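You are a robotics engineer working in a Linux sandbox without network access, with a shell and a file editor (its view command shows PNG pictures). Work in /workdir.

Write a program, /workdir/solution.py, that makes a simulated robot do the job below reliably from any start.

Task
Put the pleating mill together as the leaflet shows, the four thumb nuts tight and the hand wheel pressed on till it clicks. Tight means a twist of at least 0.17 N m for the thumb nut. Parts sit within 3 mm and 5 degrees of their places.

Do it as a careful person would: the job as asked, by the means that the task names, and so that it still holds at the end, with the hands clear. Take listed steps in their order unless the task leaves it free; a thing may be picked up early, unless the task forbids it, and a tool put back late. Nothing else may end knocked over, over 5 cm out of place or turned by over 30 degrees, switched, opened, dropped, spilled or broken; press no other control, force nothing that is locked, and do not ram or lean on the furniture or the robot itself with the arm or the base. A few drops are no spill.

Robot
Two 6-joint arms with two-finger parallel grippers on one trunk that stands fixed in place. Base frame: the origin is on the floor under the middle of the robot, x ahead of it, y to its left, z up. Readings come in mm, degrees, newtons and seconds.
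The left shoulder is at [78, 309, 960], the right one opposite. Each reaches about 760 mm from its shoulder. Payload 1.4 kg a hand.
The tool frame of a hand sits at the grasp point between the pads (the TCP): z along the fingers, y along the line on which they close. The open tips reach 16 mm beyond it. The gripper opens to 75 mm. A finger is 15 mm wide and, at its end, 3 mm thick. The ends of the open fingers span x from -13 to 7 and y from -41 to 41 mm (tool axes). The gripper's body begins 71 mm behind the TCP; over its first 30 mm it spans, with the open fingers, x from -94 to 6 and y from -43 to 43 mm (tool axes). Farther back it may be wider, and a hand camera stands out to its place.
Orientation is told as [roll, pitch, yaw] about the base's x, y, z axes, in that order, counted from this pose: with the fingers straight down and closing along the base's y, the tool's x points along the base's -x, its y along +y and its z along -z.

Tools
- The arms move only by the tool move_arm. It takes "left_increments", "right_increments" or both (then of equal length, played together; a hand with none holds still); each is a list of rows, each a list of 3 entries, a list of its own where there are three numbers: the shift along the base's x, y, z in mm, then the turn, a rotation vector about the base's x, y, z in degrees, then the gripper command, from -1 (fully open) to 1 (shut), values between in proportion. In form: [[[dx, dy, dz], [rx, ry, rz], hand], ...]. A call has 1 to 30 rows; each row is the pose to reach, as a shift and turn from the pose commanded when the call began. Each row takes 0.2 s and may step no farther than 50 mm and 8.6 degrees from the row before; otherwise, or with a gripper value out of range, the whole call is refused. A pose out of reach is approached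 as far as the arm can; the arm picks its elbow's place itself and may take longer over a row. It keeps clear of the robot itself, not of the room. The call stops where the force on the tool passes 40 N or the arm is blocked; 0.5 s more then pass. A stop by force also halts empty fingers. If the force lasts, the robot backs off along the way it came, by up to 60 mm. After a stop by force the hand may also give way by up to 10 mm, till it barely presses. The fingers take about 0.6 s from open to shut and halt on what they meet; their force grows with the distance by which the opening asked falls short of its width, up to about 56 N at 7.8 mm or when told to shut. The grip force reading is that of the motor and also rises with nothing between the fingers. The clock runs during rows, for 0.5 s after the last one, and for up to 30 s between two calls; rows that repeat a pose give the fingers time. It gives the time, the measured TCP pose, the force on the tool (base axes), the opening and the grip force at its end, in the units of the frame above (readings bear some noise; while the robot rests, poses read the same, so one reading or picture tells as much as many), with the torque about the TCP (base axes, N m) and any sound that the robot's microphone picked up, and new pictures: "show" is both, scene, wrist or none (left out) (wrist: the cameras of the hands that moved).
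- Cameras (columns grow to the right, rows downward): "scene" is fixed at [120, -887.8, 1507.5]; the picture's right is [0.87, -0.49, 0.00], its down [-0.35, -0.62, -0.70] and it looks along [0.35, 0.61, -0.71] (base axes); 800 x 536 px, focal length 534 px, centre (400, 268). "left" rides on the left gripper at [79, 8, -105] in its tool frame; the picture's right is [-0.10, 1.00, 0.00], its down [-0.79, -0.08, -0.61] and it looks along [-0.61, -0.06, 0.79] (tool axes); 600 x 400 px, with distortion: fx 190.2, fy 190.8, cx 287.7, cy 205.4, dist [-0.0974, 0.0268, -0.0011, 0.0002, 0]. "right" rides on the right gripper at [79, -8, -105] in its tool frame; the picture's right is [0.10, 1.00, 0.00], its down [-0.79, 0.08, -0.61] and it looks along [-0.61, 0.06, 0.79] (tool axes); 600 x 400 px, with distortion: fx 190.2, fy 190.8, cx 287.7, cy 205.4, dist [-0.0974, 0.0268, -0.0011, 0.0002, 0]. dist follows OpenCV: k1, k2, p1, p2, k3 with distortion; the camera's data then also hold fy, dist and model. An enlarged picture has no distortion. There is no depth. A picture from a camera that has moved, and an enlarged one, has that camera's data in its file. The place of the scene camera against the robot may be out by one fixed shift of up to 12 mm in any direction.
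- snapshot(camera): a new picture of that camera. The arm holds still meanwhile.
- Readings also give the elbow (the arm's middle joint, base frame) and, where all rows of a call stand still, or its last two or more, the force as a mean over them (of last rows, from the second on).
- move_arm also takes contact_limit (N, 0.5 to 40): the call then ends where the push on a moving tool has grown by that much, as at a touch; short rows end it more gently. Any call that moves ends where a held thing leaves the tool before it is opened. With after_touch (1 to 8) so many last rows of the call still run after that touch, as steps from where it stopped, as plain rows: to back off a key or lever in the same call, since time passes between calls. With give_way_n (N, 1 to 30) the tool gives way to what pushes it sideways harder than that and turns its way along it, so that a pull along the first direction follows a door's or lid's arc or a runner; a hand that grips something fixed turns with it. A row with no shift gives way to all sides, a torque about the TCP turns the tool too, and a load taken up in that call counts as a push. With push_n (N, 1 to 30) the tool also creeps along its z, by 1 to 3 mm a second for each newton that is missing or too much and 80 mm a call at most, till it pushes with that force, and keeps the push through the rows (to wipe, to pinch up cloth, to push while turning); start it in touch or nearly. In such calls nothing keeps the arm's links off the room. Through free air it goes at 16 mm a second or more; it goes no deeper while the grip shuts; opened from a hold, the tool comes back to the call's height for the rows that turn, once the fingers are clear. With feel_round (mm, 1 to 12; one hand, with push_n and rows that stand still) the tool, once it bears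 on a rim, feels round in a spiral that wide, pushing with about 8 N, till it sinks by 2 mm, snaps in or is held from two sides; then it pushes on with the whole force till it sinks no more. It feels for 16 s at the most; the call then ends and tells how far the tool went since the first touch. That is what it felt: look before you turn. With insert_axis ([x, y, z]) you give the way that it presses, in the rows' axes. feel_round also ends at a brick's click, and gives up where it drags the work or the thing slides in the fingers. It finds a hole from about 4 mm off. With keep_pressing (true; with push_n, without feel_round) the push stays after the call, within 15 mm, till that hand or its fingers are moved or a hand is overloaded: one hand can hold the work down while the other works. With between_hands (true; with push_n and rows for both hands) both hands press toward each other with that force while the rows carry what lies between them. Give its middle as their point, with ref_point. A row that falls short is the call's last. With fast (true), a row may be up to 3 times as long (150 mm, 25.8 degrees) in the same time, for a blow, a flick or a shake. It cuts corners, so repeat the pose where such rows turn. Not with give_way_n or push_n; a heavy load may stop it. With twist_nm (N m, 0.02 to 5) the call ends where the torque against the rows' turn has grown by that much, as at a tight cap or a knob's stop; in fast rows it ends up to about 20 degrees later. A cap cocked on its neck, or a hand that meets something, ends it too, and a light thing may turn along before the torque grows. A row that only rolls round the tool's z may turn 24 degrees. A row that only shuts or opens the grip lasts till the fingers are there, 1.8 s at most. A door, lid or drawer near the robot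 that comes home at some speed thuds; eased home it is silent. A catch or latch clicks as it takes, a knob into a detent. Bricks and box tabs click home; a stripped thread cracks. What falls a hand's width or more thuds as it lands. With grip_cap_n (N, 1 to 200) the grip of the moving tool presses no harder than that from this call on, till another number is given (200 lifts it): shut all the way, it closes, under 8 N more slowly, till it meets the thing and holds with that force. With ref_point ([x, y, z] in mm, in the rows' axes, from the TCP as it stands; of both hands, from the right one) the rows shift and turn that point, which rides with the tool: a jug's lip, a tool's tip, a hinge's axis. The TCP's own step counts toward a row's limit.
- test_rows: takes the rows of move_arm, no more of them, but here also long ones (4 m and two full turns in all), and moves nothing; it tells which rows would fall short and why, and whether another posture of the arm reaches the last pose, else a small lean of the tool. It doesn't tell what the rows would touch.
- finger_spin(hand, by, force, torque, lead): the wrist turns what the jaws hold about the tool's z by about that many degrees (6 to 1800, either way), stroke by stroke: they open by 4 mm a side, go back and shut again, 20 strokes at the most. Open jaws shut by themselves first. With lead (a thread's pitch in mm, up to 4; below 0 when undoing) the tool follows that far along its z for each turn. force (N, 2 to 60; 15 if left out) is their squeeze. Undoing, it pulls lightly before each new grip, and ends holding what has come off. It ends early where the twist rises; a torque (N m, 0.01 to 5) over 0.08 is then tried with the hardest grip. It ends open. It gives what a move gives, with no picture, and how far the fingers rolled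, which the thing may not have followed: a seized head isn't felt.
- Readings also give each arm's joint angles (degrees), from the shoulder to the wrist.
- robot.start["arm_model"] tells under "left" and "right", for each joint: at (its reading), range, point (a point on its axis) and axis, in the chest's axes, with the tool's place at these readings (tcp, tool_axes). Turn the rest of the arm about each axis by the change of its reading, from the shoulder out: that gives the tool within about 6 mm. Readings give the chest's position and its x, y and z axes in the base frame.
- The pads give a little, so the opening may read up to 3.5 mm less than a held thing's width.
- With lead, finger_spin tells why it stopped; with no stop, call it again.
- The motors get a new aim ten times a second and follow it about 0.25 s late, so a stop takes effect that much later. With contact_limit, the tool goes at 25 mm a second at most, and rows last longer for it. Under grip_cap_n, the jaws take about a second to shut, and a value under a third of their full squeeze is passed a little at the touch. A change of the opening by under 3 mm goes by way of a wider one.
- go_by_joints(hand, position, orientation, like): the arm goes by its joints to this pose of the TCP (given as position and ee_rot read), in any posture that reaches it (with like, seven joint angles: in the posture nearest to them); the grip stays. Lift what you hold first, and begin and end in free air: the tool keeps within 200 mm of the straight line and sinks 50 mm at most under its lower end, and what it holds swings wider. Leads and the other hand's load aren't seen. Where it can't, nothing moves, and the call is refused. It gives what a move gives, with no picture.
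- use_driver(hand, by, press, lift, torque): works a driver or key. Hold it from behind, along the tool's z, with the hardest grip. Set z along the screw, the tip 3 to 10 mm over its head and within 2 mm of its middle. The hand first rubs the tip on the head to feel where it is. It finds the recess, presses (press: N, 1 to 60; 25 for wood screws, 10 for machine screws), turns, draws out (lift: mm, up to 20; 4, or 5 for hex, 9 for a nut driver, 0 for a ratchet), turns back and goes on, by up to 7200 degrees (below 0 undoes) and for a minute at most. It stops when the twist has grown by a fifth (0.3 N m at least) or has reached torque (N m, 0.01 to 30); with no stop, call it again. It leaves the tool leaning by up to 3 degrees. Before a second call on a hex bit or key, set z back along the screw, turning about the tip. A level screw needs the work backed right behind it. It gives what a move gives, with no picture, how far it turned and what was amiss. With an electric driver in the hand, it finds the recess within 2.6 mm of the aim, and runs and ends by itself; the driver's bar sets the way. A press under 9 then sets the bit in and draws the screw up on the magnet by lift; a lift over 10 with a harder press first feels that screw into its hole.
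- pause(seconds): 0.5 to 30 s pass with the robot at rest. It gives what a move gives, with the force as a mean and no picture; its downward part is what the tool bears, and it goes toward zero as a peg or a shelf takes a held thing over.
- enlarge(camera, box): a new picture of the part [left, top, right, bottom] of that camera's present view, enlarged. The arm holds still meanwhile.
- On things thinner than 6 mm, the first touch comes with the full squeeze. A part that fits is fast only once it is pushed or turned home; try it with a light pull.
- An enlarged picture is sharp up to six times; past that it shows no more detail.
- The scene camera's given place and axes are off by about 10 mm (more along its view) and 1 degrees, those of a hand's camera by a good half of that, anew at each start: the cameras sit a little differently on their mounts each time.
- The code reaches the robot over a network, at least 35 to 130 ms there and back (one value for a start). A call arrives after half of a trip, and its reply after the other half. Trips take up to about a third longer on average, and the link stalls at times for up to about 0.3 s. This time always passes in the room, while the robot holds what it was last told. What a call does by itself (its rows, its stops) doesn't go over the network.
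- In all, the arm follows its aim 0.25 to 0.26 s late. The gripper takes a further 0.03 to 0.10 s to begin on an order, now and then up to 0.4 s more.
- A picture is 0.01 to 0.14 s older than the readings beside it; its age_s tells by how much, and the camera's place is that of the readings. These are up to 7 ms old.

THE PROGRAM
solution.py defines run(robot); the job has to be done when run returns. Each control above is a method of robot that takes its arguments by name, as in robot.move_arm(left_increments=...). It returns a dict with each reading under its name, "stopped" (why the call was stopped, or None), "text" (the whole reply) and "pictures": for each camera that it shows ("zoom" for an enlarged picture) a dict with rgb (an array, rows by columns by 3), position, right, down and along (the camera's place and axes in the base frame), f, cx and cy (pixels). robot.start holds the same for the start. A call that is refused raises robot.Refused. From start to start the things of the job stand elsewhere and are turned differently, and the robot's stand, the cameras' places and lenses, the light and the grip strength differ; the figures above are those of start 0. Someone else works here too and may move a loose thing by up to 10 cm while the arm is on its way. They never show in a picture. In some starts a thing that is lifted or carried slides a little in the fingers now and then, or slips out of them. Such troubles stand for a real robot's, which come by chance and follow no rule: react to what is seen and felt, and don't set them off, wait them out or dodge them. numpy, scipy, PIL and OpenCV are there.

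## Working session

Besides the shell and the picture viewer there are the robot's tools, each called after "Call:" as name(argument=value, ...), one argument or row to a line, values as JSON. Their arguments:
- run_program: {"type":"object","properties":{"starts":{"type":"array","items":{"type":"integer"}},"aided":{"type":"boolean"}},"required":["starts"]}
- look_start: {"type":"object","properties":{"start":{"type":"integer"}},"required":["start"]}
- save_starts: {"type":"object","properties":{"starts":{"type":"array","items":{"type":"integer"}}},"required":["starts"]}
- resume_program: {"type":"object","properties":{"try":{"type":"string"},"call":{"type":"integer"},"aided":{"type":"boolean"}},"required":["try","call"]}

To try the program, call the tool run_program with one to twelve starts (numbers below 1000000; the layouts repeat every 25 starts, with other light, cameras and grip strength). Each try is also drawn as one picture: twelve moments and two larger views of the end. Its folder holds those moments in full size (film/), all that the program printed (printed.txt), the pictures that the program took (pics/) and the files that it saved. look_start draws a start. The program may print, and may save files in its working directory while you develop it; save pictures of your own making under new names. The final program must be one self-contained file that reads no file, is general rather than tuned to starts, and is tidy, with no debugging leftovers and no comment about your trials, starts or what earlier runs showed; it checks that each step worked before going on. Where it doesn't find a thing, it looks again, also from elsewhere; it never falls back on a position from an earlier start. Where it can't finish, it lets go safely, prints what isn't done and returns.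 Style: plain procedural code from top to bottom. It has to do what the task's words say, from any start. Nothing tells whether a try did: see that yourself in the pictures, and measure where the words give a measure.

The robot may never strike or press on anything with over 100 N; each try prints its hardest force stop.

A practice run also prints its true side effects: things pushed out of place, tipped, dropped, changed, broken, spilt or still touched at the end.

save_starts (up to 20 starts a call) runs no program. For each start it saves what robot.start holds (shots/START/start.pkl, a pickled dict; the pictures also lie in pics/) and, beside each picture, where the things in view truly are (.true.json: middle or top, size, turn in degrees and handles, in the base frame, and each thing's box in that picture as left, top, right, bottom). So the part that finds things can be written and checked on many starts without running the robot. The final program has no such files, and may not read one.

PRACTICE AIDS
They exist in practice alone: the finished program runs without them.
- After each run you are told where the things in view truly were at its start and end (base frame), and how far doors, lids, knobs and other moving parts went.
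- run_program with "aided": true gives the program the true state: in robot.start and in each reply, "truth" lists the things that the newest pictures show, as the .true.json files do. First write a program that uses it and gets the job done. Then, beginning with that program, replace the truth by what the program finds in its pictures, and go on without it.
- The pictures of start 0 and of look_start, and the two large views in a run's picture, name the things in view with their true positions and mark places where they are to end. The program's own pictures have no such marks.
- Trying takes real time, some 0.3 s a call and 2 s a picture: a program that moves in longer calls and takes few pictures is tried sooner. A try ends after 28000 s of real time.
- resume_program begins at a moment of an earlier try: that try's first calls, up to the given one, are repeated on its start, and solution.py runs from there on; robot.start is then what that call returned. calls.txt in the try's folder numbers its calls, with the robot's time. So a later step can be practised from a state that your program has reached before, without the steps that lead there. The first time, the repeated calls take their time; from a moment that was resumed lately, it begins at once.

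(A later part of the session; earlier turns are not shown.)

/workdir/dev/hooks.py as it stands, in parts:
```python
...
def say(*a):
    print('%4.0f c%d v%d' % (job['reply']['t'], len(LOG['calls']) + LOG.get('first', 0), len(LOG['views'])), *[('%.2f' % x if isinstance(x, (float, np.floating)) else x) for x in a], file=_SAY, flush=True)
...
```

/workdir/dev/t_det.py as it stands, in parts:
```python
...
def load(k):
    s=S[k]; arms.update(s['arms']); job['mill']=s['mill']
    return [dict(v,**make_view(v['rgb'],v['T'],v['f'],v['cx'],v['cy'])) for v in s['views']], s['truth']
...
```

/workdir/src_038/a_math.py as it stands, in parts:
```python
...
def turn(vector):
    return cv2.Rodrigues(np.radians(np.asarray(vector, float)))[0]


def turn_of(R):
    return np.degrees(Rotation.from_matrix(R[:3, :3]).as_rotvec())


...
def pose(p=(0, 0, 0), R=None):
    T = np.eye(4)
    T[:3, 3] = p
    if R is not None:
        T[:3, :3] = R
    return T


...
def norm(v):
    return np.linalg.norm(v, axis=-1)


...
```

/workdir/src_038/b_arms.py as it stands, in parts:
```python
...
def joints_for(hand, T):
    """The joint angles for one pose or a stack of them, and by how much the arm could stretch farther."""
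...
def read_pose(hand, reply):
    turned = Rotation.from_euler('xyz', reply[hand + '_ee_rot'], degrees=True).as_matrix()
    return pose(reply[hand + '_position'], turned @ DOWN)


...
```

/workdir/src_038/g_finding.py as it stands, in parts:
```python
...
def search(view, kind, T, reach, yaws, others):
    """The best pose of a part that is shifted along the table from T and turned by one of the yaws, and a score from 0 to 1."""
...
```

```bash
cd /workdir; awk '$1>=1545' runs/038_start18/say.txt | cut -c1-230 | head -90; cat dev/t_calls.py; cat dev/dv.py
```

```text
1549 c976 v315 held 0 [-0.07 -0.02  0.18 -0.    0.16  0.  ] 0.49
1549 c976 v315 mill [ 2.54  1.58  0.97  0.52 -0.14  0.13] 0.62 [-0.13  0.03 -0.11] 0.64 124
1551 c977 v315   down [-0.9  -0.48 -2.37] 1.14
1551 c979 v317 held 0 [-0.05  0.01  0.08  0.    0.02 -0.  ] 0.51
1551 c979 v317 mill [ 0.87 -1.31 -0.01 -0.04  0.09 -0.18] 0.62 [-0.04  0.03 -0.07] 0.71 93
1551 c979 v317 line up [-1.89  0.58 -2.39  0.09  0.16  0.37] 2.03
1554 c980 v317   down [0.52 0.23 0.52] 0.66
1556 c981 v317 lower -4.50 [-0.58 -0.72  0.61 -0.06  0.   -0.27] [-1.8, -0.3, 2.0]
1556 c983 v319 held 0 [ 0.09 -0.01  0.01 -0.01 -0.91  0.01] 0.52
1556 c983 v319 mill [-0.58  0.3   0.01  0.    0.01 -0.02] 0.61 [-0.08  0.04 -0.12] 0.73 81
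1556 c983 v319 ON [ 0.03 -1.3   0.55 -0.96 -0.18 -0.25] [0.27]
1562 c985 v319 stroke 78.00
1568 c990 v321 mill [ 0.76  2.01  0.32 -0.1   0.11  0.28] 0.68 [ 0.    0.04 -0.16] 0.68 85
1568 c990 v321 SITS thumb nut [-0.18 -0.09  5.95  0.07 -0.12  0.  ] 0.31 93
1568 c990 v321 ready [-5.5  -6.76 -9.38  1.99 -1.14 -1.47]
1574 c997 v323 mill [ 1.14  0.85 -0.56 -0.06 -0.12  0.17] 0.67 [ 0.02  0.06 -0.1 ] 0.69 83
1574 c997 v323 SITS thumb nut [-0.27 -0.1   5.73 -0.01 -0.23  0.  ] 0.43 94
1574 c997 v323 ready [-7.14 10.76 -8.29 -1.31 -0.55  1.82]
1574 c998 v323 !! move_arm stopped in row 2 (right hand): the force on the tool passed its limit at 40 N (the readings are from after the stop); the commanded pose is now the measured one None
1577 c998 v323 STOPPED stopped in row 2 (right hand): the force on the tool passed its limit at 40 N (the readings are from after the stop); the commanded pose is now the measured one
1585 c1000 v323 turned 5.73 157.16 [0.53, -0.1, 0.1] 52.60 23.00
1590 c1002 v323 ready [ 1.55  3.72  3.87 -2.54 -0.88  1.85]
1595 c1009 v325 mill [-2.1  -2.52  0.15 -0.31  0.64 -0.28] 0.68 [ 0.09 -0.01 -0.16] 0.65 86
1595 c1009 v325 SITS thumb nut [-0.16 -0.11  5.3   0.01 -0.02  0.  ] 0.33 90
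1595 c1009 v325 ready [ -8.26 -15.5   -6.55   2.82  -0.26  -2.57]
1602 c1016 v327 mill [-2.86 -1.61 -1.45 -0.29  0.18  0.03] 0.68 [ 0.03 -0.01 -0.14] 0.65 85
1602 c1016 v327 SITS thumb nut [-0.11 -0.08  5.31 -0.05  0.03  0.  ] 0.32 88
1602 c1016 v327 ready [ -7.   -17.    -5.37   2.81  -0.85  -2.58]
1608 c1023 v329 mill [-2.49 -2.73 -1.66 -0.4   0.17  0.04] 0.67 [ 0.1   0.   -0.19] 0.65 86
1608 c1023 v329 SITS thumb nut [-0.26 -0.11  5.5   0.02 -0.15  0.  ] 0.33 86
1608 c1023 v329 ready [ -6.68 -16.56  -4.84   3.32  -1.06  -1.98]
1613 c1027 v329 STOPPED out of reach
1614 c1030 v331 mill [-3.35 -1.61 -2.71 -0.31  0.36  0.02] 0.67 [ 0.08 -0.   -0.16] 0.64 86
1614 c1030 v331 SITS thumb nut [-0.18 -0.09  5.49 -0.02 -0.09  0.  ] 0.33 86
1614 c1030 v331 ready [ -6.91 -16.88  -4.72   3.44  -0.96  -2.43]
1618 c1034 v331 STOPPED out of reach
1619 c1037 v333 mill [-1.23 -1.28 -1.11 -0.21  0.1  -0.05] 0.68 [ 0.03  0.01 -0.14] 0.64 83
1619 c1037 v333 SITS thumb nut [-0.13 -0.08  5.52 -0.1   0.01 -0.  ] 0.34 86
1619 c1037 v333 ready [ -7.07 -16.86  -4.72   3.88  -0.96  -2.96]
1619 c1038 v333 !! move_arm stopped in row 2 (right hand): the arm was blocked (hand on something outside); the commanded pose is now the measured one None
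1622 c1038 v333 STOPPED stopped in row 2 (right hand): the arm was blocked (hand on something outside); the commanded pose is now the measured one
1626 c1044 v335 mill [ 5.43  6.36  2.94 -0.22  0.04  0.09] 0.48 [-0.22 -0.05  0.07] 0.50 89
1626 c1044 v335 SITS thumb nut [-0.05 -0.03  5.88  0.03 -0.03 -0.  ] 0.16 89
1628 c1045 v335 opened [-0.1  0.   0. ]
1632 c1049 v337 mill [1.33 1.1  0.52 0.06 0.1  0.19] 0.67 [ 0.02  0.05 -0.08] 0.70 79
1632 c1049 v337 SITS thumb nut [-0.3  -0.1   5.15  0.06 -0.18  0.  ] 0.38 93
import pickle,sys,numpy as np
np.set_printoptions(precision=1,suppress=True,linewidth=200)
L=pickle.load(open('/workdir/runs/%s/log.pkl'%sys.argv[1],'rb'))
for n in range(int(sys.argv[2]),int(sys.argv[3])):
    name,k,r,text=L['calls'][n-L.get('first',0)]
    if name=='enlarge': continue
    rows=k.get('right_increments') or k.get('left_increments'); h='left' if 'left_increments' in k else 'right'
    print(n+1,name,h[0],len(rows or []),np.array(rows[-1][0]) if rows else '',np.array(rows[-1][1]) if rows else '',round(rows[-1][2],2) if rows else '','->',np.array(r[h+'_position']),np.array(r[h+'_ee_rot']),np.array(r[h+'_force']),r[h+'_grip_width'],r.get('stopped'))
    if len(sys.argv)>4: print('    ',text[:300].replace('\n',' | '))
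import sys, pickle, glob, time
import numpy as np
np.set_printoptions(precision=2,suppress=True,linewidth=200)
for f in sorted(glob.glob('/workdir/src/[a-y]_*.py')): exec(compile(open(f).read(),f,'exec'))
from PIL import Image
def picview(p,T=None):
    if T is None:
        R=np.c_[p['right'],p['down'],p['along']]; u,_,v=np.linalg.svd(R); T=pose(p['position'],u@v)
    return make_view(p['rgb'],T,p['f'],p['cx'],p['cy'])
def draw(view,items,others=(),sc=2,img=None):
    if img is None: img=cv2.resize(view['rgb'],None,fx=sc,fy=sc,interpolation=cv2.INTER_CUBIC)
    for i,(sh,T) in enumerate(items):
        k=seen_edges(view,sh,T,list(others)+[it for j,it in enumerate(items) if j!=i])
        if not len(k): continue
        _,px,_=outline(view,sh['edges'][k],T)
        for u in (px+.5)*sc-.5: cv2.circle(img,(int(u[0]*16),int(u[1]*16)),14,[(0,255,0),(255,255,0),(0,255,255),(255,0,255)][i%4],-1,cv2.LINE_AA,4)
    return img
def crop(img,view,sh,T,sc=2,m=15):
    u=(project(view,apply(T,sh['corners']))+.5)*sc
    a=np.maximum(u.min(0)-m,0).astype(int); b=(u.max(0)+m).astype(int); return img[a[1]:max(b[1],a[1]+2),a[0]:max(b[0],a[0]+2)]
def save(ims,cols=2,out='/workdir/pics/m.png',W=None):
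    ims=[m for m in ims if m.size]
    if W: ims=[cv2.resize(m,None,fx=min(W[0]/m.shape[1],W[1]/m.shape[0]),fy=min(W[0]/m.shape[1],W[1]/m.shape[0]),interpolation=cv2.INTER_AREA) for m in ims]
    w=max(m.shape[1] for m in ims);h=max(m.shape[0] for m in ims)
    O=np.zeros((h*((len(ims)+cols-1)//cols),w*cols,3),'u1')
    for i,m in enumerate(ims): O[i//cols*h:i//cols*h+m.shape[0],i%cols*w:i%cols*w+m.shape[1]]=m
    Image.fromarray(O).save(out)
def fit_geo(build,G,names,obs,iters=5,reach=(4,3,2.5,2,2),spread=(20,20,20,10,10,10),verbose=True):
    """obs: list of [view,T,others]"""
    G=dict(G)
    for it in range(iters):
        rc=reach[min(it,len(reach)-1)]
        sh=build(G); dsh=[build({**G,n:G[n]+1e-3}) for n in names]
        A=np.eye(len(names))*1.0; b=np.zeros(len(names)); ss=[]
        for o in obs:
            v,T,others=o
            T,s,n=fit_shape([v],sh,T,np.array(spread,float),others,reaches=(rc,rc,rc)); o[1]=T; ss.append(s)
            k=seen_edges(v,sh,T,others)
            if len(k)<10: continue
            P,px,nr=outline(v,sh['edges'][k],T); gap,w=find_edges(v,px,nr,rc); w=w/(1+(gap/(.35*rc))**2)**2
            J=pixel_rates(v,P,nr,T)
            D=np.array([np.sum((outline(v,d['edges'][k],T)[1]-px)*nr,1)/1e-3 if len(d['edges'])==len(sh['edges']) else 0*gap for d in dsh]).T
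            H=J.T@(J*w[:,None])+np.diag(1/np.square(spread)); Pm=lambda X: X-J@np.linalg.solve(H,J.T@(X*(w[:,None] if X.ndim>1 else w)))
            D2=Pm(D); A+=D2.T@(D2*w[:,None]); b+=D2.T@(w*gap)
        d=np.linalg.solve(A,b)*1.3
        for n,x in zip(names,d): G[n]+=x
        if verbose and (it==iters-1): print('share %.3f'%np.mean(ss),{n:round(float(G[n]),2) for n in names})
    return G
def load_run(d):
    """returns LOG with views holding pictures; installs arms/job"""
    L=pickle.load(open(d+'/log.pkl','rb'))
    if 'arms' in L: arms.update(L['arms']); job.update(L['job'])
    else:
        a,j=pickle.loads(L['states'][max(L['states'])][1]); arms.update(a); job.update(j)
    L['files']=sorted(glob.glob(d+'/pics/*_zoom.png'),key=lambda f:int(f.split('/')[-1].split('_')[0]))[-len(L['views']):]
    return L
def get_view(L,n,fresh=False):
    m=L['views'][n]; v=dict(m); v.update(make_view(np.array(Image.open(L['files'][n]).convert('RGB')),m['T'],m['f'],m['cx'],m['cy']))
    if fresh: return refresh(v)
    v['hand']=finger_things(v['tool'],v['opening'])+[(GRIPPER_BODY,v['tool'])]
    return v

def recal(L):
    """recalibrate an old log under the present model"""
    for h in HANDS:
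        arms[h]['errors']=np.r_[arms[h]['errors'][:16],0,0,0]; arms[h]['shift']=np.zeros(3)
    job['sightings']=[s for s in job['sightings'] if joints_for(s[0],chain(s[0],s[1])[0])[1]>22 or s[0]=='left']
    calibrate(); calibrate()
```

```bash
cd /workdir; python dev/t_calls.py 038_start18 982 1046 | cut -c1-200; ls runs/038_start18/film
```

```text
984 move_arm r 21 [-5.9  8.4  3.3] [  -7.7   -7.1 -147.4] 0.67 -> [479.1 -24.6 854.7] [ -4.9 -42.8 -43.5] [7.2 8.3 3.4] 22.7 None
985 move_arm r 2 [0.3 0.3 6.8] [ 0.2 -0.2 -0. ] 0.67 -> [478.6 -24.1 854.2] [ -5.4 -42.8 -43.2] [ -8.5 -10.4  -0.7] 22.7 None
986 move_arm r 1 [0 0 0] [0 0 0] 0.01 -> [479.7 -24.5 855.4] [ -5.2 -43.  -43.8] [-2.1 -0.7  0.4] 36.5 None
987 move_arm r 14 [  5.1 -10.8  -3.7] [  6.7   9.8 159.5] 0.01 -> [483.1 -35.8 853.8] [  5.  -39.6 109.5] [-10.2  -3.4   0.3] 36.5 None
988 pause r 0    -> [492.6 -30.9 863.9] [  1.5 -41.  111.4] [10.8  3.5  6.5] 36.6 None
991 move_arm r 2 [ -8.   -0.  -10.3] [-2.3  1.9  0.3] 0.01 -> [491.6 -30.4 863.4] [  2.  -40.1 111.2] [-7.7 -3.3  4.7] 36.4 None
992 move_arm r 1 [0 0 0] [0 0 0] 0.68 -> [483.1 -33.8 863.7] [  4.6 -40.1 109.3] [-1.6 -2.5  5.5] 11.8 None
993 move_arm r 1 [0 0 0] [0 0 0] 0.01 -> [475.8 -35.5 864.8] [  7.3 -40.4 107.5] [-1.5 -2.4  6.6] 36.6 None
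994 move_arm r 4 [  9.9   3.6 -11.1] [ 0.1 -2.2  0.5] 0.01 -> [476.6 -35.1 864.4] [  7.6 -40.1 107.1] [-3.  -4.3 10. ] 36.4 None
995 pause r 0    -> [476.6 -35.1 864.4] [  7.6 -40.1 107.1] [-2.9 -4.2 11. ] 36.4 None
998 move_arm r 2 [ 11.2   4.5 -11.5] [ 0.5 -2.5  0.6] 0.01 -> [489.3 -29.7 843.2] [  5.5 -40.4 108.8] [-4.7 -0.3  2. ] 36.8 stopped in row 2 (right hand): the force on the tool passed its limit at 40 
999 move_arm r 1 [0 0 0] [0 0 0] 0.68 -> [488.5 -30.7 843.6] [  5.7 -39.9 109.4] [0.2 0.6 0.8] 23.1 None
1000 move_arm r 23 [-7.9  6.6  7.7] [  -9.3   -6.7 -156.3] 0.68 -> [478.2 -24.  843.5] [ -7.2 -37.  -40.2] [-2.7 -3.5  0.6] 23.0 None
1001 move_arm r 1 [0 0 0] [0 0 0] 0.01 -> [481.2 -23.4 847.3] [ -6.7 -38.6 -39.9] [1.6 1.7 0.5] 36.9 None
1002 move_arm r 14 [ 6.1 -8.7  5.2] [ 11.6   6.1 156.1] 0.01 -> [482.5 -31.4 849.4] [  8.9 -40.4 107. ] [-0.7  0.  -0.1] 36.9 None
1003 move_arm r 2 [4.5 1.9 6.2] [ 0.4 -3.8 -0.1] 0.01 -> [500.7 -25.3 874.9] [ -2.6 -40.2 114.2] [-6.4 -1.1  0.8] 36.9 None
1004 move_arm r 1 [0 0 0] [0 0 0] 0.68 -> [495.3 -27.9 863.2] [  0.4 -40.2 112.4] [-1.7 -1.5  0.4] 11.6 None
1005 move_arm r 1 [0 0 0] [0 0 0] 0.01 -> [500.8 -25.6 863.4] [ -1.7 -40.2 114. ] [-1.  -0.8 -0.4] 36.7 None
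1006 move_arm r 4 [-14.1  -5.5 -11. ] [-2.3  4.4 -0.3] 0.01 -> [499.  -25.1 862.7] [ -0.3 -40.1 112.9] [0.5 0.7 2.8] 36.5 None
1007 pause r 0    -> [499.  -25.1 862.6] [ -0.3 -40.1 112.9] [1.5 0.1 1.7] 36.5 None
1010 move_arm r 2 [-13.8 -10.1  -9.4] [-1.9  3.8 -0.4] 0.01 -> [498.4 -27.2 862.3] [ -0.4 -40.8 112.7] [11.6  5.5  3.8] 36.6 None
1011 move_arm r 1 [0 0 0] [0 0 0] 0.68 -> [488.9 -29.9 859.9] [  3.1 -40.7 110.6] [4.6 2.1 4.3] 12.3 None
1012 move_arm r 1 [0 0 0] [0 0 0] 0.01 -> [498.6 -25.7 860.6] [ -0.9 -40.9 113.4] [6.8 2.9 5.3] 36.8 None
1013 move_arm r 4 [-13.   -5.1  -7.4] [-2.5  3.2 -0. ] 0.01 -> [498.  -25.8 859.8] [ -0.3 -40.7 113. ] [2.7 3.1 5.6] 36.5 None
1014 pause r 0    -> [498.  -25.8 859.8] [ -0.3 -40.7 112.9] [3.2 1.9 5. ] 36.5 None
1017 move_arm r 2 [-16.3  -8.9  -7.7] [-2.4  3.5 -0.1] 0.01 -> [496.6 -26.9 859.1] [ -0.5 -40.6 113. ] [6.1 4.1 6.5] 36.0 None
1018 move_arm r 1 [0 0 0] [0 0 0] 0.68 -> [486.5 -31.1 858. ] [  2.8 -41.  110.6] [2.4 1.1 6.9] 11.8 None
1019 move_arm r 1 [0 0 0] [0 0 0] 0.01 -> [496.6 -26.7 858.8] [ -0.5 -41.1 113.1] [8.8 4.3 7. ] 35.7 None
1020 move_arm r 4 [-12.4  -6.9  -6.8] [-2.6  2.9 -0.2] 0.01 -> [495.6 -27.9 858.1] [ -0.3 -40.9 112.1] [8.3 4.8 8.8] 35.6 None
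1021 pause r 0    -> [495.5 -27.9 858. ] [ -0.3 -40.9 112.1] [7.9 3.8 8.8] 35.6 None
1024 move_arm r 2 [-16.7  -9.2 -11.4] [-2.7  3.9  0.8] 0.01 -> [492.6 -28.9 855.8] [ -0.6 -40.8 112.5] [ 9.6  4.6 13.1] 35.5 None
1025 move_arm r 1 [0 0 0] [0 0 0] 0.68 -> [482.8 -32.6 855.6] [  2.6 -40.7 110.4] [ 6.   2.1 13.3] 11.3 None
1026 move_arm r 1 [0 0 0] [0 0 0] 0.01 -> [493.  -28.7 855.7] [ -0.8 -40.8 112.7] [ 9.5  4.3 13.6] 36.0 None
1027 move_arm r 4 [-11.3  -7.1  -3.5] [-2.4  3.3  0.4] 0.01 -> [493.  -28.7 855.7] [ -0.8 -40.8 112.7] [ 8.9  3.9 13.3] 36.0 None
1028 pause r 0    -> [493.  -28.7 855.7] [ -0.8 -40.8 112.7] [ 8.4  4.  13.3] 36.0 None
1031 move_arm r 2 [-15.9  -9.1  -7.9] [-2.6  3.8  0.4] 0.01 -> [491.7 -29.6 855. ] [ -1.8 -40.8 113.3] [12.5  5.4 15.9] 36.1 None
1032 move_arm r 1 [0 0 0] [0 0 0] 0.68 -> [481.4 -33.4 854.4] [  1.6 -40.9 110.9] [ 6.6  3.2 15.8] 11.3 None
1033 move_arm r 1 [0 0 0] [0 0 0] 0.01 -> [491.9 -29.5 854.8] [ -1.7 -40.8 113.4] [12.4  4.6 15.2] 35.5 None
1034 move_arm r 4 [-12.9  -7.5  -4.9] [-2.7  4.   0.3] 0.01 -> [491.9 -29.5 854.8] [ -1.7 -40.8 113.4] [12.4  4.  16.2] 35.5 None
1035 pause r 0    -> [491.9 -29.5 854.8] [ -1.7 -40.8 113.4] [11.   5.3 16.2] 35.5 None
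1038 move_arm r 2 [-14.9  -8.8  -6.8] [-2.8  4.2  0.3] 0.01 -> [501.  -23.  859.9] [ -6.1 -42.3 116.6] [10.5  2.1  3.2] 37.2 stopped in row 2 (right hand): the arm was blocked (hand on something outsi
1039 move_arm r 1 [0 0 0] [0 0 0] 0.68 -> [491.2 -27.6 858.3] [ -2.7 -42.4 113.7] [-0.5 -1.1  1.1] 12.1 None
1040 move_arm r 1 [0 0 0] [0 0 0] 0.01 -> [498.9 -25.2 861.7] [ -5.4 -41.4 116. ] [3.  1.3 2.6] 37.0 None
1041 move_arm r 4 [-22.  -13.2 -13.6] [-4.5  6.4  0.1] 0.01 -> [496.1 -26.2 861.2] [ -4.  -40.8 115.6] [10.9  4.5  3.9] 36.7 None
1042 pause r 0    -> [496.5 -26.7 861.1] [ -3.9 -40.8 115.4] [3.5 1.8 3.3] 36.7 None
1045 move_arm r 3 [0. 0. 0.] [ 0. -0. -0.] 0.01 -> [496.4 -26.7 861.1] [ -3.9 -40.8 115.4] [4.  2.7 3.7] 36.7 None
1046 move_arm r 8 [-0.2 -0.9 41.5] [ 0.9 -1.3 -0.1] 0.01 -> [468.4 -42.8 879.3] [  6.3 -39.6 108.5] [1.3 0.  0.1] 37.1 None
00_0s.png
01_52s.png
02_94s.png
03_162s.png
04_258s.png
05_368s.png
06_573s.png
07_754s.png
08_930s.png
09_1149s.png
10_1345s.png
11_1638s.png
```

View /workdir/runs/038_start18/film.png

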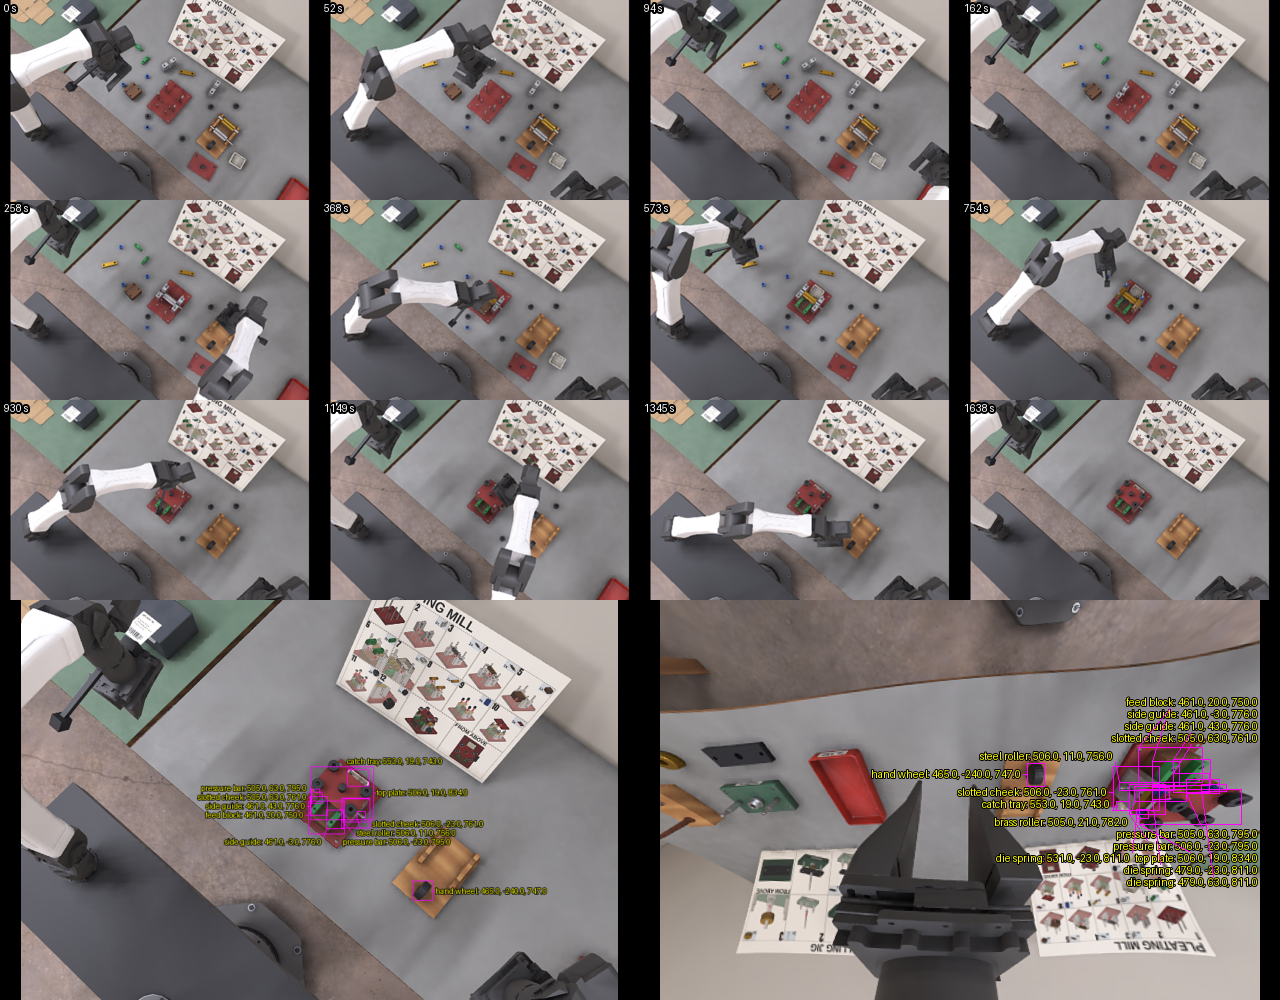

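```bash
cd /workdir; cat > dev/t_j.py <<'E'
import pickle,sys,numpy as np
np.set_printoptions(precision=1,suppress=True,linewidth=200)
L=pickle.load(open('/workdir/runs/%s/log.pkl'%sys.argv[1],'rb')); h=sys.argv[4]
for n in range(int(sys.argv[2]),int(sys.argv[3])):
    name,k,r,text=L['calls'][n-L.get('first',0)]
    if name=='enlarge': continue
    print(n+1,name,round(r['t'],1),np.array(r[h+'_joint angles']),np.array(r[h+'_wrist_torque'])*10,r[h+'_grip_width'],r[h+'_grasp_force'],r.get('heard'))
E
python dev/t_j.py 038_start18 982 1020 right; python - <<'E'
import pickle
L=pickle.load(open('/workdir/runs/038_start18/log.pkl','rb'))
for n in (986,987,1002,1026): print(L['calls'][n][3][:900]); print()
E
```

```text
984 move_arm 1561.3 [ 42.6  63.1   0.   40.5  79.5 132.9  89.3] [-1.2  3.9 -0.6] 22.7 52.8 None
985 move_arm 1562.3 [ 42.7  63.9   0.   39.1  80.5 132.9  89.4] [ 0.5 -0.2  0.4] 22.7 53.3 None
986 move_arm 1563.4 [ 42.6  64.4   0.   37.8  81.5 133.1  90. ] [ 0.   0.2 -0.1] 36.5 0.0 None
987 move_arm 1566.9 [ 23.6  62.7   0.   40.5  79.9  50.2 -88.8] [-0.7 -0.1 -0.3] 36.5 0.0 None
988 pause 1568.0 [ 23.3  62.4   0.   39.1  78.9  49.  -88.8] [-1.2  0.8  0.4] 36.6 0.0 None
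991 move_arm 1569.8 [ 23.7  62.7   0.   38.4  79.4  49.9 -88.4] [ 1.  -0.7  0.3] 36.4 0.0 None
992 move_arm 1570.8 [ 23.7  62.1   0.   39.6  80.7  49.7 -88.2] [0.6 0.3 0. ] 11.8 1.3 None
993 move_arm 1571.8 [ 23.7  62.1   0.   39.6  82.5  49.2 -88. ] [ 1.2 -0.1  0. ] 36.6 0.0 None
994 move_arm 1573.5 [ 23.7  62.8   0.   38.2  83.3  49.5 -87.7] [ 1.6 -2.4  0.4] 36.4 0.1 None
995 pause 1574.5 [ 23.8  62.8   0.   38.2  83.3  49.5 -87.7] [ 1.3 -2.4  0.3] 36.4 0.0 None
998 move_arm 1576.6 [ 23.7  67.1   0.   34.7  81.3  49.3 -88.3] [-0.1  0.2 -0.1] 36.8 0.0 None
999 move_arm 1577.6 [ 23.8  67.7   0.   33.1  82.8  49.9 -89. ] [ 1.1 -0.5  0.4] 23.1 52.6 None
1000 move_arm 1585.3 [ 41.1  64.7   0.   38.5  79.3 127.5  84.5] [ 5.3 -1.   1. ] 23.0 52.6 None
1001 move_arm 1586.3 [ 41.4  64.2   0.   38.8  78.5 129.1  84.2] [ 0.4  1.  -0.6] 36.9 0.2 None
1002 move_arm 1589.8 [ 23.8  70.5   0.   26.7  88.7  49.2 -88.7] [-0.6  0.6 -0.6] 36.9 0.0 None
1003 move_arm 1590.8 [ 23.8  61.4   0.   38.3  77.3  49.8 -88.4] [ 1.  -0.8  0. ] 36.9 0.1 None
1004 move_arm 1591.8 [ 23.7  62.8   0.   38.2  78.4  49.8 -88.6] [ 0.  -0.2  0. ] 11.6 0.1 None
1005 move_arm 1592.8 [ 23.7  62.8   0.   38.3  76.9  49.8 -88.8] [-0.1 -0.2 -0.6] 36.7 0.0 None
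1006 move_arm 1594.3 [ 23.9  64.    0.   36.1  78.7  49.9 -88.5] [-0.2 -0.9 -0.2] 36.5 0.0 None
1007 pause 1595.4 [ 23.9  64.    0.   36.1  78.7  49.9 -88.5] [-0.3 -0.5 -0.2] 36.5 0.1 None
1010 move_arm 1597.2 [ 23.5  62.8   0.   38.7  77.3  49.2 -88.6] [-0.6 -0.7  0.7] 36.6 0.1 None
1011 move_arm 1598.2 [ 23.7  63.4   0.   38.1  80.   49.2 -88.6] [ 0.3 -0.7  0.3] 12.3 0.1 None
1012 move_arm 1599.2 [ 23.6  63.1   0.   38.5  77.1  49.2 -89. ] [-0.3 -0.7 -0.1] 36.8 0.1 None
1013 move_arm 1600.6 [ 23.7  63.2   0.   38.3  77.3  49.3 -88.7] [-0.3 -1.  -0.3] 36.5 0.1 None
1014 pause 1601.7 [ 23.7  63.2   0.   38.3  77.3  49.3 -88.7] [-0.4 -1.2 -0.4] 36.5 0.1 None
1017 move_arm 1603.5 [ 23.7  62.    0.   40.8  75.9  49.4 -88.7] [-0.3 -0.6  0. ] 36.0 0.2 None
1018 move_arm 1604.5 [ 23.6  61.2   0.   42.7  77.1  48.9 -88.4] [ 0.7 -2.   0. ] 11.8 0.0 None
1019 move_arm 1605.5 [ 23.6  62.2   0.   40.8  76.   49.  -88.9] [-0.2 -0.4 -0.1] 35.7 0.0 None
1020 move_arm 1607.0 [ 23.6  61.    0.   43.1  74.2  49.2 -87.8] [ 0.7 -0.6  0.1] 35.6 0.1 None
t: 1566.9
left_position: [332.5, 406.7, 961.7]
left_ee_rot: [-1.1, -8.1, 11.0]
left_force: [0.2, -0.7, -0.4]
left_wrist_torque: [0.0, 0.01, -0.02]
left_grip_width: 37.1
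left_grasp_force: 0.0
left_joint angles: [-21.3, 6.8, 0.0, 100.6, 64.8, 87.5, -10.2]
left_elbow: [107.6, 318.3, 1222.4]
right_position: [483.1, -35.8, 853.8]
right_ee_rot: [5.0, -39.6, 109.5]
right_force: [-10.2, -3.4, 0.3]
right_wrist_torque: [-0.07, -0.01, -0.03]
right_grip_width: 36.5
right_grasp_force: 0.0
right_joint angles: [23.6, 62.7, 0.0, 40.5, 79.9, 50.2, -88.8]
right_elbow: [295.8, -197.5, 1081.3]
right joints allow a turn about the tool's z of: [20.0, -20.0]
chest position: [0.1, 0.1, 960.1]
chest axes: [[1.0, 0.0, 0.0], [0.0, 1.0, 0.0], [0.0, 0.0, 1.0]]
stops so far: 1, the hardest at 40 N

t: 1568.0
left_position: [332.5, 406.7, 961.7]
left_ee_rot: [-1.1, -8.1, 11.0]
left_force: [0.3, 0.0, 0.0]
left_mean force: [0.76, 0.34, 0.29]
left_wrist_torque: [-0.03, 0.06, -0.02]
left_grip_width: 37.1
left_grasp_force: 0.1
left_joint angles: [-21.3, 6.8, 0.0, 100.6, 64.8, 87.5, -10.2]
left_elbow: [107.6, 318.3, 1222.4]
right_position: [492.6, -30.9, 863.9]
right_ee_rot: [1.5, -41.0, 111.4]
right_force: [10.8, 3.5, 6.5]
right_mean force: [9.73, 2.5, 5.8]
right_wrist_torque: [-0.12, 0.08, 0.04]
right_grip_width: 36.6
right_grasp_force: 0.0
right_joint angles: [23.3, 62.4, 0.0, 39.1, 78.9, 49.0, -88.8]
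right_elbow: [293.9, -199.4, 1079.6]
chest position: [-0.0, 0.1, 960.1]
chest axes: [[1.0, 0.0, 0.0001], [0.0, 1.0, 0.0], [-0.0001, 0.0, 1.0]]
stops so far: 1, the hardest at 40 N

t: 1590.8
left_position: [332.5, 406.8, 961.7]
left_ee_rot: [-1.1, -8.1, 11.0]
left_force: [-0.2, 0.3, -0.6]
left_wrist_torque: [-0.03, -0.05, 0.04]
left_grip_width: 37.1
left_grasp_force: 0.0
left_joint angles: [-21.3, 6.8, 0.0, 100.6, 64.8, 87.5, -10.2]
left_elbow: [107.6, 318.3, 1222.4]
right_position: [500.7, -25.3, 874.9]
right_ee_rot: [-2.6, -40.2, 114.2]
right_force: [-6.4, -1.1, 0.8]
right_wrist_torque: [0.1, -0.08, 0.0]
right_grip_width: 36.9
right_grasp_force: 0.1
right_joint angles: [23.8, 61.4, 0.0, 38.3, 77.3, 49.8, -88.4]
right_elbow: [289.7, -200.6, 1087.1]
right joints allow a turn about the tool's z of: [10.0, -20.0]
chest position: [0.1, 0.1, 960.1]
chest axes: [[1.0, 0.0, 0.0], [0.0, 1.0, 0.0], [0.0, 0.0, 1.0]]
stops so far: 2, the hardest at 40 N

t: 1612.7
left_position: [332.5, 406.8, 961.7]
left_ee_rot: [-1.1, -8.1, 11.0]
left_force: [-0.3, -0.1, 0.4]
left_wrist_torque: [0.0, -0.01, -0.02]
left_grip_width: 37.1
left_grasp_force: 0.1
left_joint angles: [-21.3, 6.8, 0.0, 100.6, 64.8, 87.5, -10.2]
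left_elbow: [107.6, 318.3, 1222.4]
right_position: [493.0, -28.7, 855.7]
right_ee_rot: [-0.8, -40.8, 112.7]
right_force: [8.9, 3.9, 13.3]
right_wrist_torque: [0.05, -0.1, -0.01]
right_grip_width: 36.0
right_grasp_force: 0.0
right_joint angles: [23.6, 59.5, 0.0, 46.4, 72.2, 49.2, -88.1]
right_elbow: [286.5, -200.4, 1092.3]
right hand out of reach, approached as far as the arm can: row 1 (row 1: joint 4 at its end (1 is at the shoulder); short by 12.0 mm and 4.0 degrees)
right joints allow a turn about the tool's z of: [0.0, -30.0]
chest position: [0.1, 0.2, 960.1]
chest axes: [[1.0, 0.0, 0.0], [0.0, 1.0, -0.0001], [0.0, 0.0001, 1.0]]
stop
```

```bash
cd /workdir; python - <<'E'
import glob,re,numpy as np
for f in sorted(glob.glob('runs/03[0-9]_*/say.txt')):
    out=[];cur=None
    for l in open(f):
        if 'PLAN thumb' in l and 'True' in l:
            m=re.search(r'nut (\w+) True.*\), (\d+), (\d+)\)\]',l); hand=m.group(1)[0]+m.group(2)
        if ' stroke ' in l: cur=[hand,l.split()[-1][:-3],0]; out.append(cur)
        if ' ready ' in l and cur:
            v=np.array(re.search(r'\[(.*)\]',l).group(1).split(),float); cur[2]=round(max(cur[2],np.linalg.norm(v[:3])),1)
    if out: print(f[5:-8],' '.join('%s/%s:%s'%tuple(c) for c in out))
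E
```

```text
030_start52 r20/90:4.3 r4/110:5.3 r20/104:5.2 r28/98:4.6
030_start59 r36/66:4.1 r20/88:3.2 r20/92:5.0 r0/112:5.7
031_start54 l32/72:4.5 r32/58:3.3 l16/102:3.1 r16/86:3.9
031_start55 r24/72:5.6 r12/106:2.9 r4/110:4.2 r0/110:3.6
035_start236 r40/60:6.5 r28/62:3.5 r24/76:3.7 r16/104:3.2 r16/60:4.7 r16/62:8.6
035_start51 r20/90:5.5 r4/112:5.5 r0/114:3.7 r0/112:3.6 r0/90:6.8 r0/112:4.6
035_start53 r36/66:5.1 r20/88:3.5 r12/100:4.3 r0/114:4.1 r0/66:6.8 r0/88:7.7
035_start56 r36/68:5.2 r20/88:6.2 r12/102:5.1 r0/114:4.3 r0/68:4.7 r0/88:4.6
035_start58 r32/60:4.1 r20/80:4.6 r24/84:4.0 r0/48:4.0 r0/60:7.7 r0/80:8.7
035_start60 r36/66:3.5 r16/88:3.6 r16/94:2.0 r0/112:53.7
036_start259 r36/68:4.6 r20/88:3.3 r16/94:3.5
036_start260 r36/68:3.6 r20/88:4.6 r12/104:2.7
038_start12 r32/60:7.3 r20/78:3.3 r20/86:3.5 r0/46:5.2
038_start13 r24/76:6.7 r16/104:4.6 r4/112:5.0 r0/112:3.8
038_start14 l32/72:5.2 r32/60:4.5 r36/64:3.8 l36/88:6.0 r16/90:5.5
038_start15 l32/62:9.8 r32/58:4.4 l20/84:4.8 r44/82:5.0
038_start16 l32/72:5.4 r32/58:4.8 l12/108:4.1
038_start17 l40/62:7.0 r32/74:6.4 r32/72:3.8 r4/110:5.3
038_start18 l32/72:4.5 r36/58:25.4 l20/100:4.8 r40/78:19.2
038_start19 r24/72:4.4 r16/104:2.4 r4/110:3.3 r4/114:3.4
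```

```bash
cd /workdir; cat > dev/t_cmd.py <<'E'
exec(open('/workdir/dev/dv.py').read())
np.set_printoptions(precision=1)
L=pickle.load(open('/workdir/runs/%s/log.pkl'%sys.argv[1],'rb')); h=sys.argv[4]
C=None
for n,(name,k,r,text) in enumerate(L['calls']):
    if name=='enlarge': continue
    M=read_pose(h,r)
    if C is None: C=M
    rows=k.get(h+'_increments')
    if rows: C=pose(C[:3,3]+rows[-1][0],turn(rows[-1][1])@C[:3,:3])
    if rows and r.get('stopped'): C=M
    if int(sys.argv[2])<=n<int(sys.argv[3]):
        print(n+1,name[:5],len(rows or []),M[:3,3],'cmd-meas',(C-M)[:3,3],turn_of(C[:3,:3]@M[:3,:3].T),'dq',joints_for(h,C)[0]-joints_for(h,M)[0],round(joints_for(h,C)[1]),np.array(r[h+'_force']),r[h+'_grip_width'],'STOP' if r.get('stopped') else '')
E
python dev/t_cmd.py 038_start18 968 1012 right
```

```text
969 move_ 3 [ 678.9 -229.5  732. ] cmd-meas [-0.1 -2.6 -5.8] [0.7 0.5 0.2] dq [-0.5  1.3 -1.5  0.6 -1.  -0.2] 15 [-3.5  0.   1.6] 43.2 
970 move_ 1 [ 680.7 -229.9  732.5] cmd-meas [-1.9 -2.2 -6.3] [ 1.   0.9 -0.1] dq [-0.5  1.1 -1.1  0.8 -1.1  0.3] 15 [-2.1 -0.6 -0.6] 22.7 
971 move_ 7 [ 678.3 -230.3  756.1] cmd-meas [ 1.1 -1.7  3.3] [ 1.   0.3 -0.1] dq [-0.5  0.4 -1.6  1.4 -1.   0.3] 15 [-11.6  -0.2   0.7] 22.7 
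973 move_ 24 [482.6 -32.6 866.4] cmd-meas [-2.1 -1.1 -6.9] [-0.5  1.2  0.1] dq [-0.   1.2 -0.7  0.9 -0.1 -0.2] 39 [-0.6  0.1  1.4] 22.7 
974 pause 0 [482.5 -32.6 866.3] cmd-meas [-2.  -1.1 -6.8] [-0.5  1.2  0.1] dq [-0.   1.2 -0.8  1.  -0.1 -0.2] 39 [-0.3 -0.8  1. ] 22.7 
977 move_ 6 [482.7 -33.6 853.2] cmd-meas [-0.1 -2.2 -4.5] [-0.5  1.  -0.3] dq [-0.2  1.  -1.   1.   0.1  0.1] 42 [-3.1  0.  -0.5] 22.7 
980 move_ 8 [485.  -33.9 856. ] cmd-meas [-0.7 -2.5 -5. ] [-0.5  1.  -0. ] dq [-0.2  1.1 -1.1  1.2  0.1 -0.2] 41 [-0.3  0.7  0.2] 22.7 
981 move_ 5 [483.9 -34.8 851.1] cmd-meas [  0.4  -1.6 -10.1] [-0.4  1.  -0. ] dq [-0.2  1.7 -0.9  0.4 -0.  -0.2] 43 [-1.8 -0.3  2. ] 22.7 
984 move_ 21 [479.1 -24.6 854.7] cmd-meas [ -0.7  -3.4 -10.3] [ 0.5 -0.3 -0.5] dq [-0.3 -1.6  5.4 -4.1 -0.1  0.3] 20 [7.2 8.3 3.4] 22.7 
985 move_ 2 [478.6 -24.1 854.2] cmd-meas [ 0.1 -3.6 -3. ] [ 0.9 -0.7 -0.5] dq [-0.4 -2.8  5.9 -4.2 -0.1  0.1] 19 [ -8.5 -10.4  -0.7] 22.7 
986 move_ 1 [479.7 -24.5 855.4] cmd-meas [-1.  -3.2 -4.2] [ 0.9 -0.5 -0. ] dq [-0.3 -3.3  7.2 -5.2 -0.3 -0.4] 19 [-2.1 -0.7  0.4] 36.5 
987 move_ 14 [483.1 -35.8 853.8] cmd-meas [ 0.7 -2.8 -6.3] [-0.6  0.9 -0.2] dq [-0.3  1.7 -1.8  1.2  0.2 -0. ] 12 [-10.2  -3.4   0.3] 36.5 
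988 pause 0 [492.6 -30.9 863.9] cmd-meas [ -8.8  -7.7 -16.4] [-2.8  2.9  0.1] dq [ 0.   2.  -0.3  2.2  1.4 -0. ] 12 [10.8  3.5  6.5] 36.6 
991 move_ 2 [491.6 -30.4 863.4] cmd-meas [-15.8  -8.2 -26.2] [-4.1  4.7  0.3] dq [ 0.5  3.  -0.1  2.8  1.8  0.4] 11 [-7.7 -3.3  4.7] 36.4 
992 move_ 1 [483.1 -33.8 863.7] cmd-meas [ -7.3  -4.8 -26.5] [-3.4  2.9  0.5] dq [ 0.5  3.9 -1.9  1.9  2.   0.1] 11 [-1.6 -2.5  5.5] 11.8 
993 move_ 1 [475.8 -35.5 864.8] cmd-meas [ -0.   -3.1 -27.6] [-3.1  0.8  0.6] dq [ 0.5  3.6 -1.3 -0.4  2.5  0.1] 11 [-1.5 -2.4  6.6] 36.6 
994 move_ 4 [476.6 -35.1 864.4] cmd-meas [  9.1   0.1 -38.3] [-2.6 -1.5  1.3] dq [ 0.6  4.7 -1.3 -3.3  3.1 -0.7] 10 [-3.  -4.3 10. ] 36.4 
995 pause 0 [476.6 -35.1 864.4] cmd-meas [  9.1   0.1 -38.3] [-2.6 -1.5  1.3] dq [ 0.6  4.7 -1.3 -3.3  3.1 -0.7] 10 [-2.9 -4.2 11. ] 36.4 
998 move_ 2 [489.3 -29.7 843.2] cmd-meas [0. 0. 0.] [0. 0. 0.] dq [0. 0. 0. 0. 0. 0.] 9 [-4.7 -0.3  2. ] 36.8 STOP
999 move_ 1 [488.5 -30.7 843.6] cmd-meas [ 0.8  1.  -0.4] [ 0.5  0.  -0.7] dq [-0.1 -0.8  1.8 -1.7 -0.5  0.8] 9 [0.2 0.6 0.8] 23.1 
1000 move_ 23 [478.2 -24.  843.5] cmd-meas [3.2 0.9 7.4] [-1.3 -3.8  0.6] dq [ 0.9 -2.5  4.  -3.1  3.4  0.6] 16 [-2.7 -3.5  0.6] 23.0 
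1001 move_ 1 [481.2 -23.4 847.3] cmd-meas [0.2 0.3 3.6] [-0.5 -2.3 -0. ] dq [ 0.6 -2.   3.6 -2.3  1.9  0.9] 16 [1.6 1.7 0.5] 36.9 
1002 move_ 14 [482.5 -31.4 849.4] cmd-meas [ 5.  -0.5  6.7] [ 1.6 -0.9 -0.6] dq [-0.6 -1.2  1.1 -1.2 -1.1 -0.1] 4 [-0.7  0.  -0.1] 36.9 
1003 move_ 2 [500.7 -25.3 874.9] cmd-meas [ -8.7  -4.6 -12.6] [-0.9  3.6 -0.3] dq [-0.3  1.8 -0.5  2.2 -0.6  0.1] 12 [-6.4 -1.1  0.8] 36.9 
1004 move_ 1 [495.3 -27.9 863.2] cmd-meas [-3.3 -2.  -0.9] [-0.   1.5 -0.5] dq [-0.2  0.3 -0.2  1.  -0.6  0.3] 12 [-1.7 -1.5  0.4] 11.6 
1005 move_ 1 [500.8 -25.6 863.4] cmd-meas [-8.8 -4.3 -1.1] [-0.6  2.9 -0.7] dq [-0.2  0.2 -0.   2.3 -0.6  0.7] 12 [-1.  -0.8 -0.4] 36.7 
1006 move_ 4 [499.  -25.1 862.7] cmd-meas [-21.1 -10.4 -11.4] [-2.4  6.4 -0.9] dq [-0.2  0.6  1.7  3.9 -0.4  0.9] 11 [0.5 0.7 2.8] 36.5 
1007 pause 0 [499.  -25.1 862.6] cmd-meas [-21.1 -10.4 -11.3] [-2.4  6.4 -0.9] dq [-0.2  0.6  1.7  3.9 -0.4  0.9] 11 [1.5 0.1 1.7] 36.5 
1010 move_ 2 [498.4 -27.2 862.3] cmd-meas [-34.3 -18.4 -20.4] [-4.9  9.9 -1. ] dq [-0.2  1.5  2.4  6.6  0.5  1. ] 14 [11.6  5.5  3.8] 36.6 
1011 move_ 1 [488.9 -29.9 859.9] cmd-meas [-24.8 -15.7 -18. ] [-3.9  7.5 -1.1] dq [-0.4  1.   2.8  4.   0.5  1.1] 14 [4.6 2.1 4.3] 12.3 
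1012 move_ 1 [498.6 -25.7 860.6] cmd-meas [-34.5 -19.9 -18.7] [-5.2 10.2 -1.3] dq [-0.3  1.5  1.9  7.1  0.6  1.4] 14 [6.8 2.9 5.3] 36.8 
```

```bash
cd /workdir; awk '$1>=1130 && $1<1335' runs/038_start18/say.txt | grep -v ' mill ' | cut -c1-150 | head -70
```

```text
1132 c723 v262 stroke 58.00
1137 c728 v264 SITS thumb nut [-0.3  -0.02  5.83  0.03 -0.27 -0.  ] 0.36 98
1137 c728 v264 ready [ 0.58  1.22 -3.01  0.55 -0.31 -0.05]
1144 c731 v264 turned 5.83 115.13 [0.2, 0.07, 0.1] 53.10 22.00
1149 c736 v266 SITS thumb nut [-0.12  0.02  5.46 -0.16 -0.09  0.  ] 0.34 98
1149 c736 v266 ready [ 1.96  0.87  2.34 -0.55 -0.35  0.52]
1156 c739 v266 turned 5.46 115.57 [0.09, 0.18, 0.06] 52.80 23.10
1160 c741 v266 ready [-0.19 -3.12 -2.47  1.12 -0.71  0.17]
1165 c744 v266 turned 5.05 114.43 [-0.29, 0.43, 0.04] 50.80 21.10
1169 c746 v266 ready [11.85  9.09  7.07 -2.75  1.3   2.77]
1174 c749 v266 STOPPED out of reach
1174 c749 v266 turned 4.66 111.70 [0.29, 0.14, -0.05] 52.80 22.80
1179 c754 v268 SITS thumb nut [ 0.   -0.    0.63 -0.04  0.01 -0.  ] 0.07 94
1179 c754 v268 ready [-16.21  -9.57 -17.01  -0.54  -1.37   1.01]
1194 c758 v268 turned 4.27 114.11 [-0.26, 0.19, 0.07] 50.20 21.30
1199 c763 v270 SITS thumb nut [-0.27  0.08  3.92 -0.39 -0.02  0.  ] 0.38 100
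1199 c763 v270 ready [ 8.03  0.16  2.26  1.58 -0.61  0.26]
1206 c766 v270 turned 3.92 113.83 [-0.2, 0.12, 0.12] 53.60 23.10
1210 c768 v270 ready [ 5.76  2.28  0.24 -0.83  0.67  1.51]
1214 c771 v270 turned 3.53 115.75 [0.16, 0.22, 0.0] 50.20 21.50
1218 c773 v270 ready [ 0.64  1.26 -1.53 -0.56 -0.24  0.36]
1223 c776 v270 turned 3.13 115.66 [0.05, 0.22, -0.05] 53.00 22.80
1227 c778 v270 ready [ 7.52  4.67  3.85 -2.04  0.14  1.71]
1232 c781 v270 turned 2.72 116.08 [0.57, -0.04, -0.07] 51.60 21.80
1237 c785 v271 drift 4.73
1239 c788 v273 SITS thumb nut [ 0.17  0.03  2.2  -0.04  0.03 -0.  ] 0.29 96
1239 c788 v273 ready [-10.5   -8.62  -8.4    0.52  -2.14  -0.89]
1244 c791 v273 turned 2.20 114.54 [-0.46, 0.34, 0.14] 52.80 22.80
1248 c793 v273 ready [ 9.37  6.44  5.35 -2.14  1.18  2.16]
1254 c800 v275 SITS thumb nut [-0.24  0.02  2.06 -0.11 -0.07  0.  ] 0.27 94
1254 c800 v275 ready [ -9.89 -10.08  -9.28   1.67  -1.06  -1.3 ]
1260 c807 v277 SITS thumb nut [ 0.02  0.03  2.12 -0.11  0.15 -0.  ] 0.26 96
1260 c807 v277 ready [-9.94 -7.97 -8.33  0.76 -1.37 -0.92]
1263 c810 v277 !! move_arm stopped in row 1 (right hand): the force on the tool passed its limit at 40 N (the readings are from after the stop); the c
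1266 c814 v279 SITS thumb nut [ 0.    0.03  2.15 -0.1   0.11 -0.  ] 0.34 98
1266 c814 v279 ready [ 3.27  3.14  4.15 -0.33  0.33  0.33]
1272 c817 v279 turned 2.15 114.91 [-0.17, 0.44, 0.04] 50.90 21.50
1276 c819 v279 ready [-1.76 -3.08 -3.74  0.56 -0.56  0.67]
1283 c822 v279 turned 1.75 114.60 [-0.51, 0.54, 0.07] 52.70 22.80
1287 c824 v279 ready [ 0.45 -0.53 -0.13 -0.12  0.14  0.48]
1292 c827 v279 turned 1.35 116.10 [0.11, 0.03, -0.01] 50.30 21.40
1296 c829 v279 ready [ 5.08  4.35  4.86 -1.8   0.26  1.24]
1301 c832 v279 turned 0.95 116.44 [0.4, -0.25, -0.03] 53.40 22.90
1306 c837 v281 SITS thumb nut [-0.15 -0.    0.33 -0.1  -0.15 -0.  ] 0.27 98
1306 c837 v281 ready [ 2.17  1.54  1.82  0.96 -0.47 -1.04]
1313 c840 v281 turned 0.33 114.17 [0.35, 0.06, 0.31] 51.40 21.40
1317 c842 v281 ready [ 0.57  1.4   1.33 -0.46  0.09  1.13]
1319 c845 v281 !! move_arm stopped in row 3 (right hand): the torque grew by the amount asked; the commanded pose is now the measured one None
1320 c845 v281 STOPPED stopped in row 3 (right hand): the torque grew by the amount asked; the commanded pose is now the measured one
1320 c845 v281 turned -0.07 6.55 [0.03, -0.21, -0.14] 52.80 22.50
1324 c850 v283 SITS thumb nut [ 0.13  0.02  0.15 -0.1   0.14 -0.  ] 0.27 97
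1324 c850 v283 ready [-6.9  -4.89 -5.34  0.96 -1.44 -1.49]
1327 c853 v283 !! move_arm stopped in row 3 (right hand): the torque grew by the amount asked; the commanded pose is now the measured one None
1328 c853 v283 STOPPED stopped in row 3 (right hand): the torque grew by the amount asked; the commanded pose is now the measured one
1328 c853 v283 turned 0.15 0.05 [0.02, 0.24, -0.04] 52.80 22.20
1330 c854 v283 opened [-0.24 -0.22 -0.96]
1333 c858 v285 SITS thumb nut [-0.04  0.03 -0.21 -0.14 -0.05  0.  ] 0.41 92
1333 c858 v285 MARK thumb nut
1333 c858 v285 PLAN thumb nut left True 7.03 23.20 [-2.47  0.   20.04] [(array([ 408.88, -126.96,  740.32]), 20, 21), (array([479.  ,  60.85, 845.44])
```

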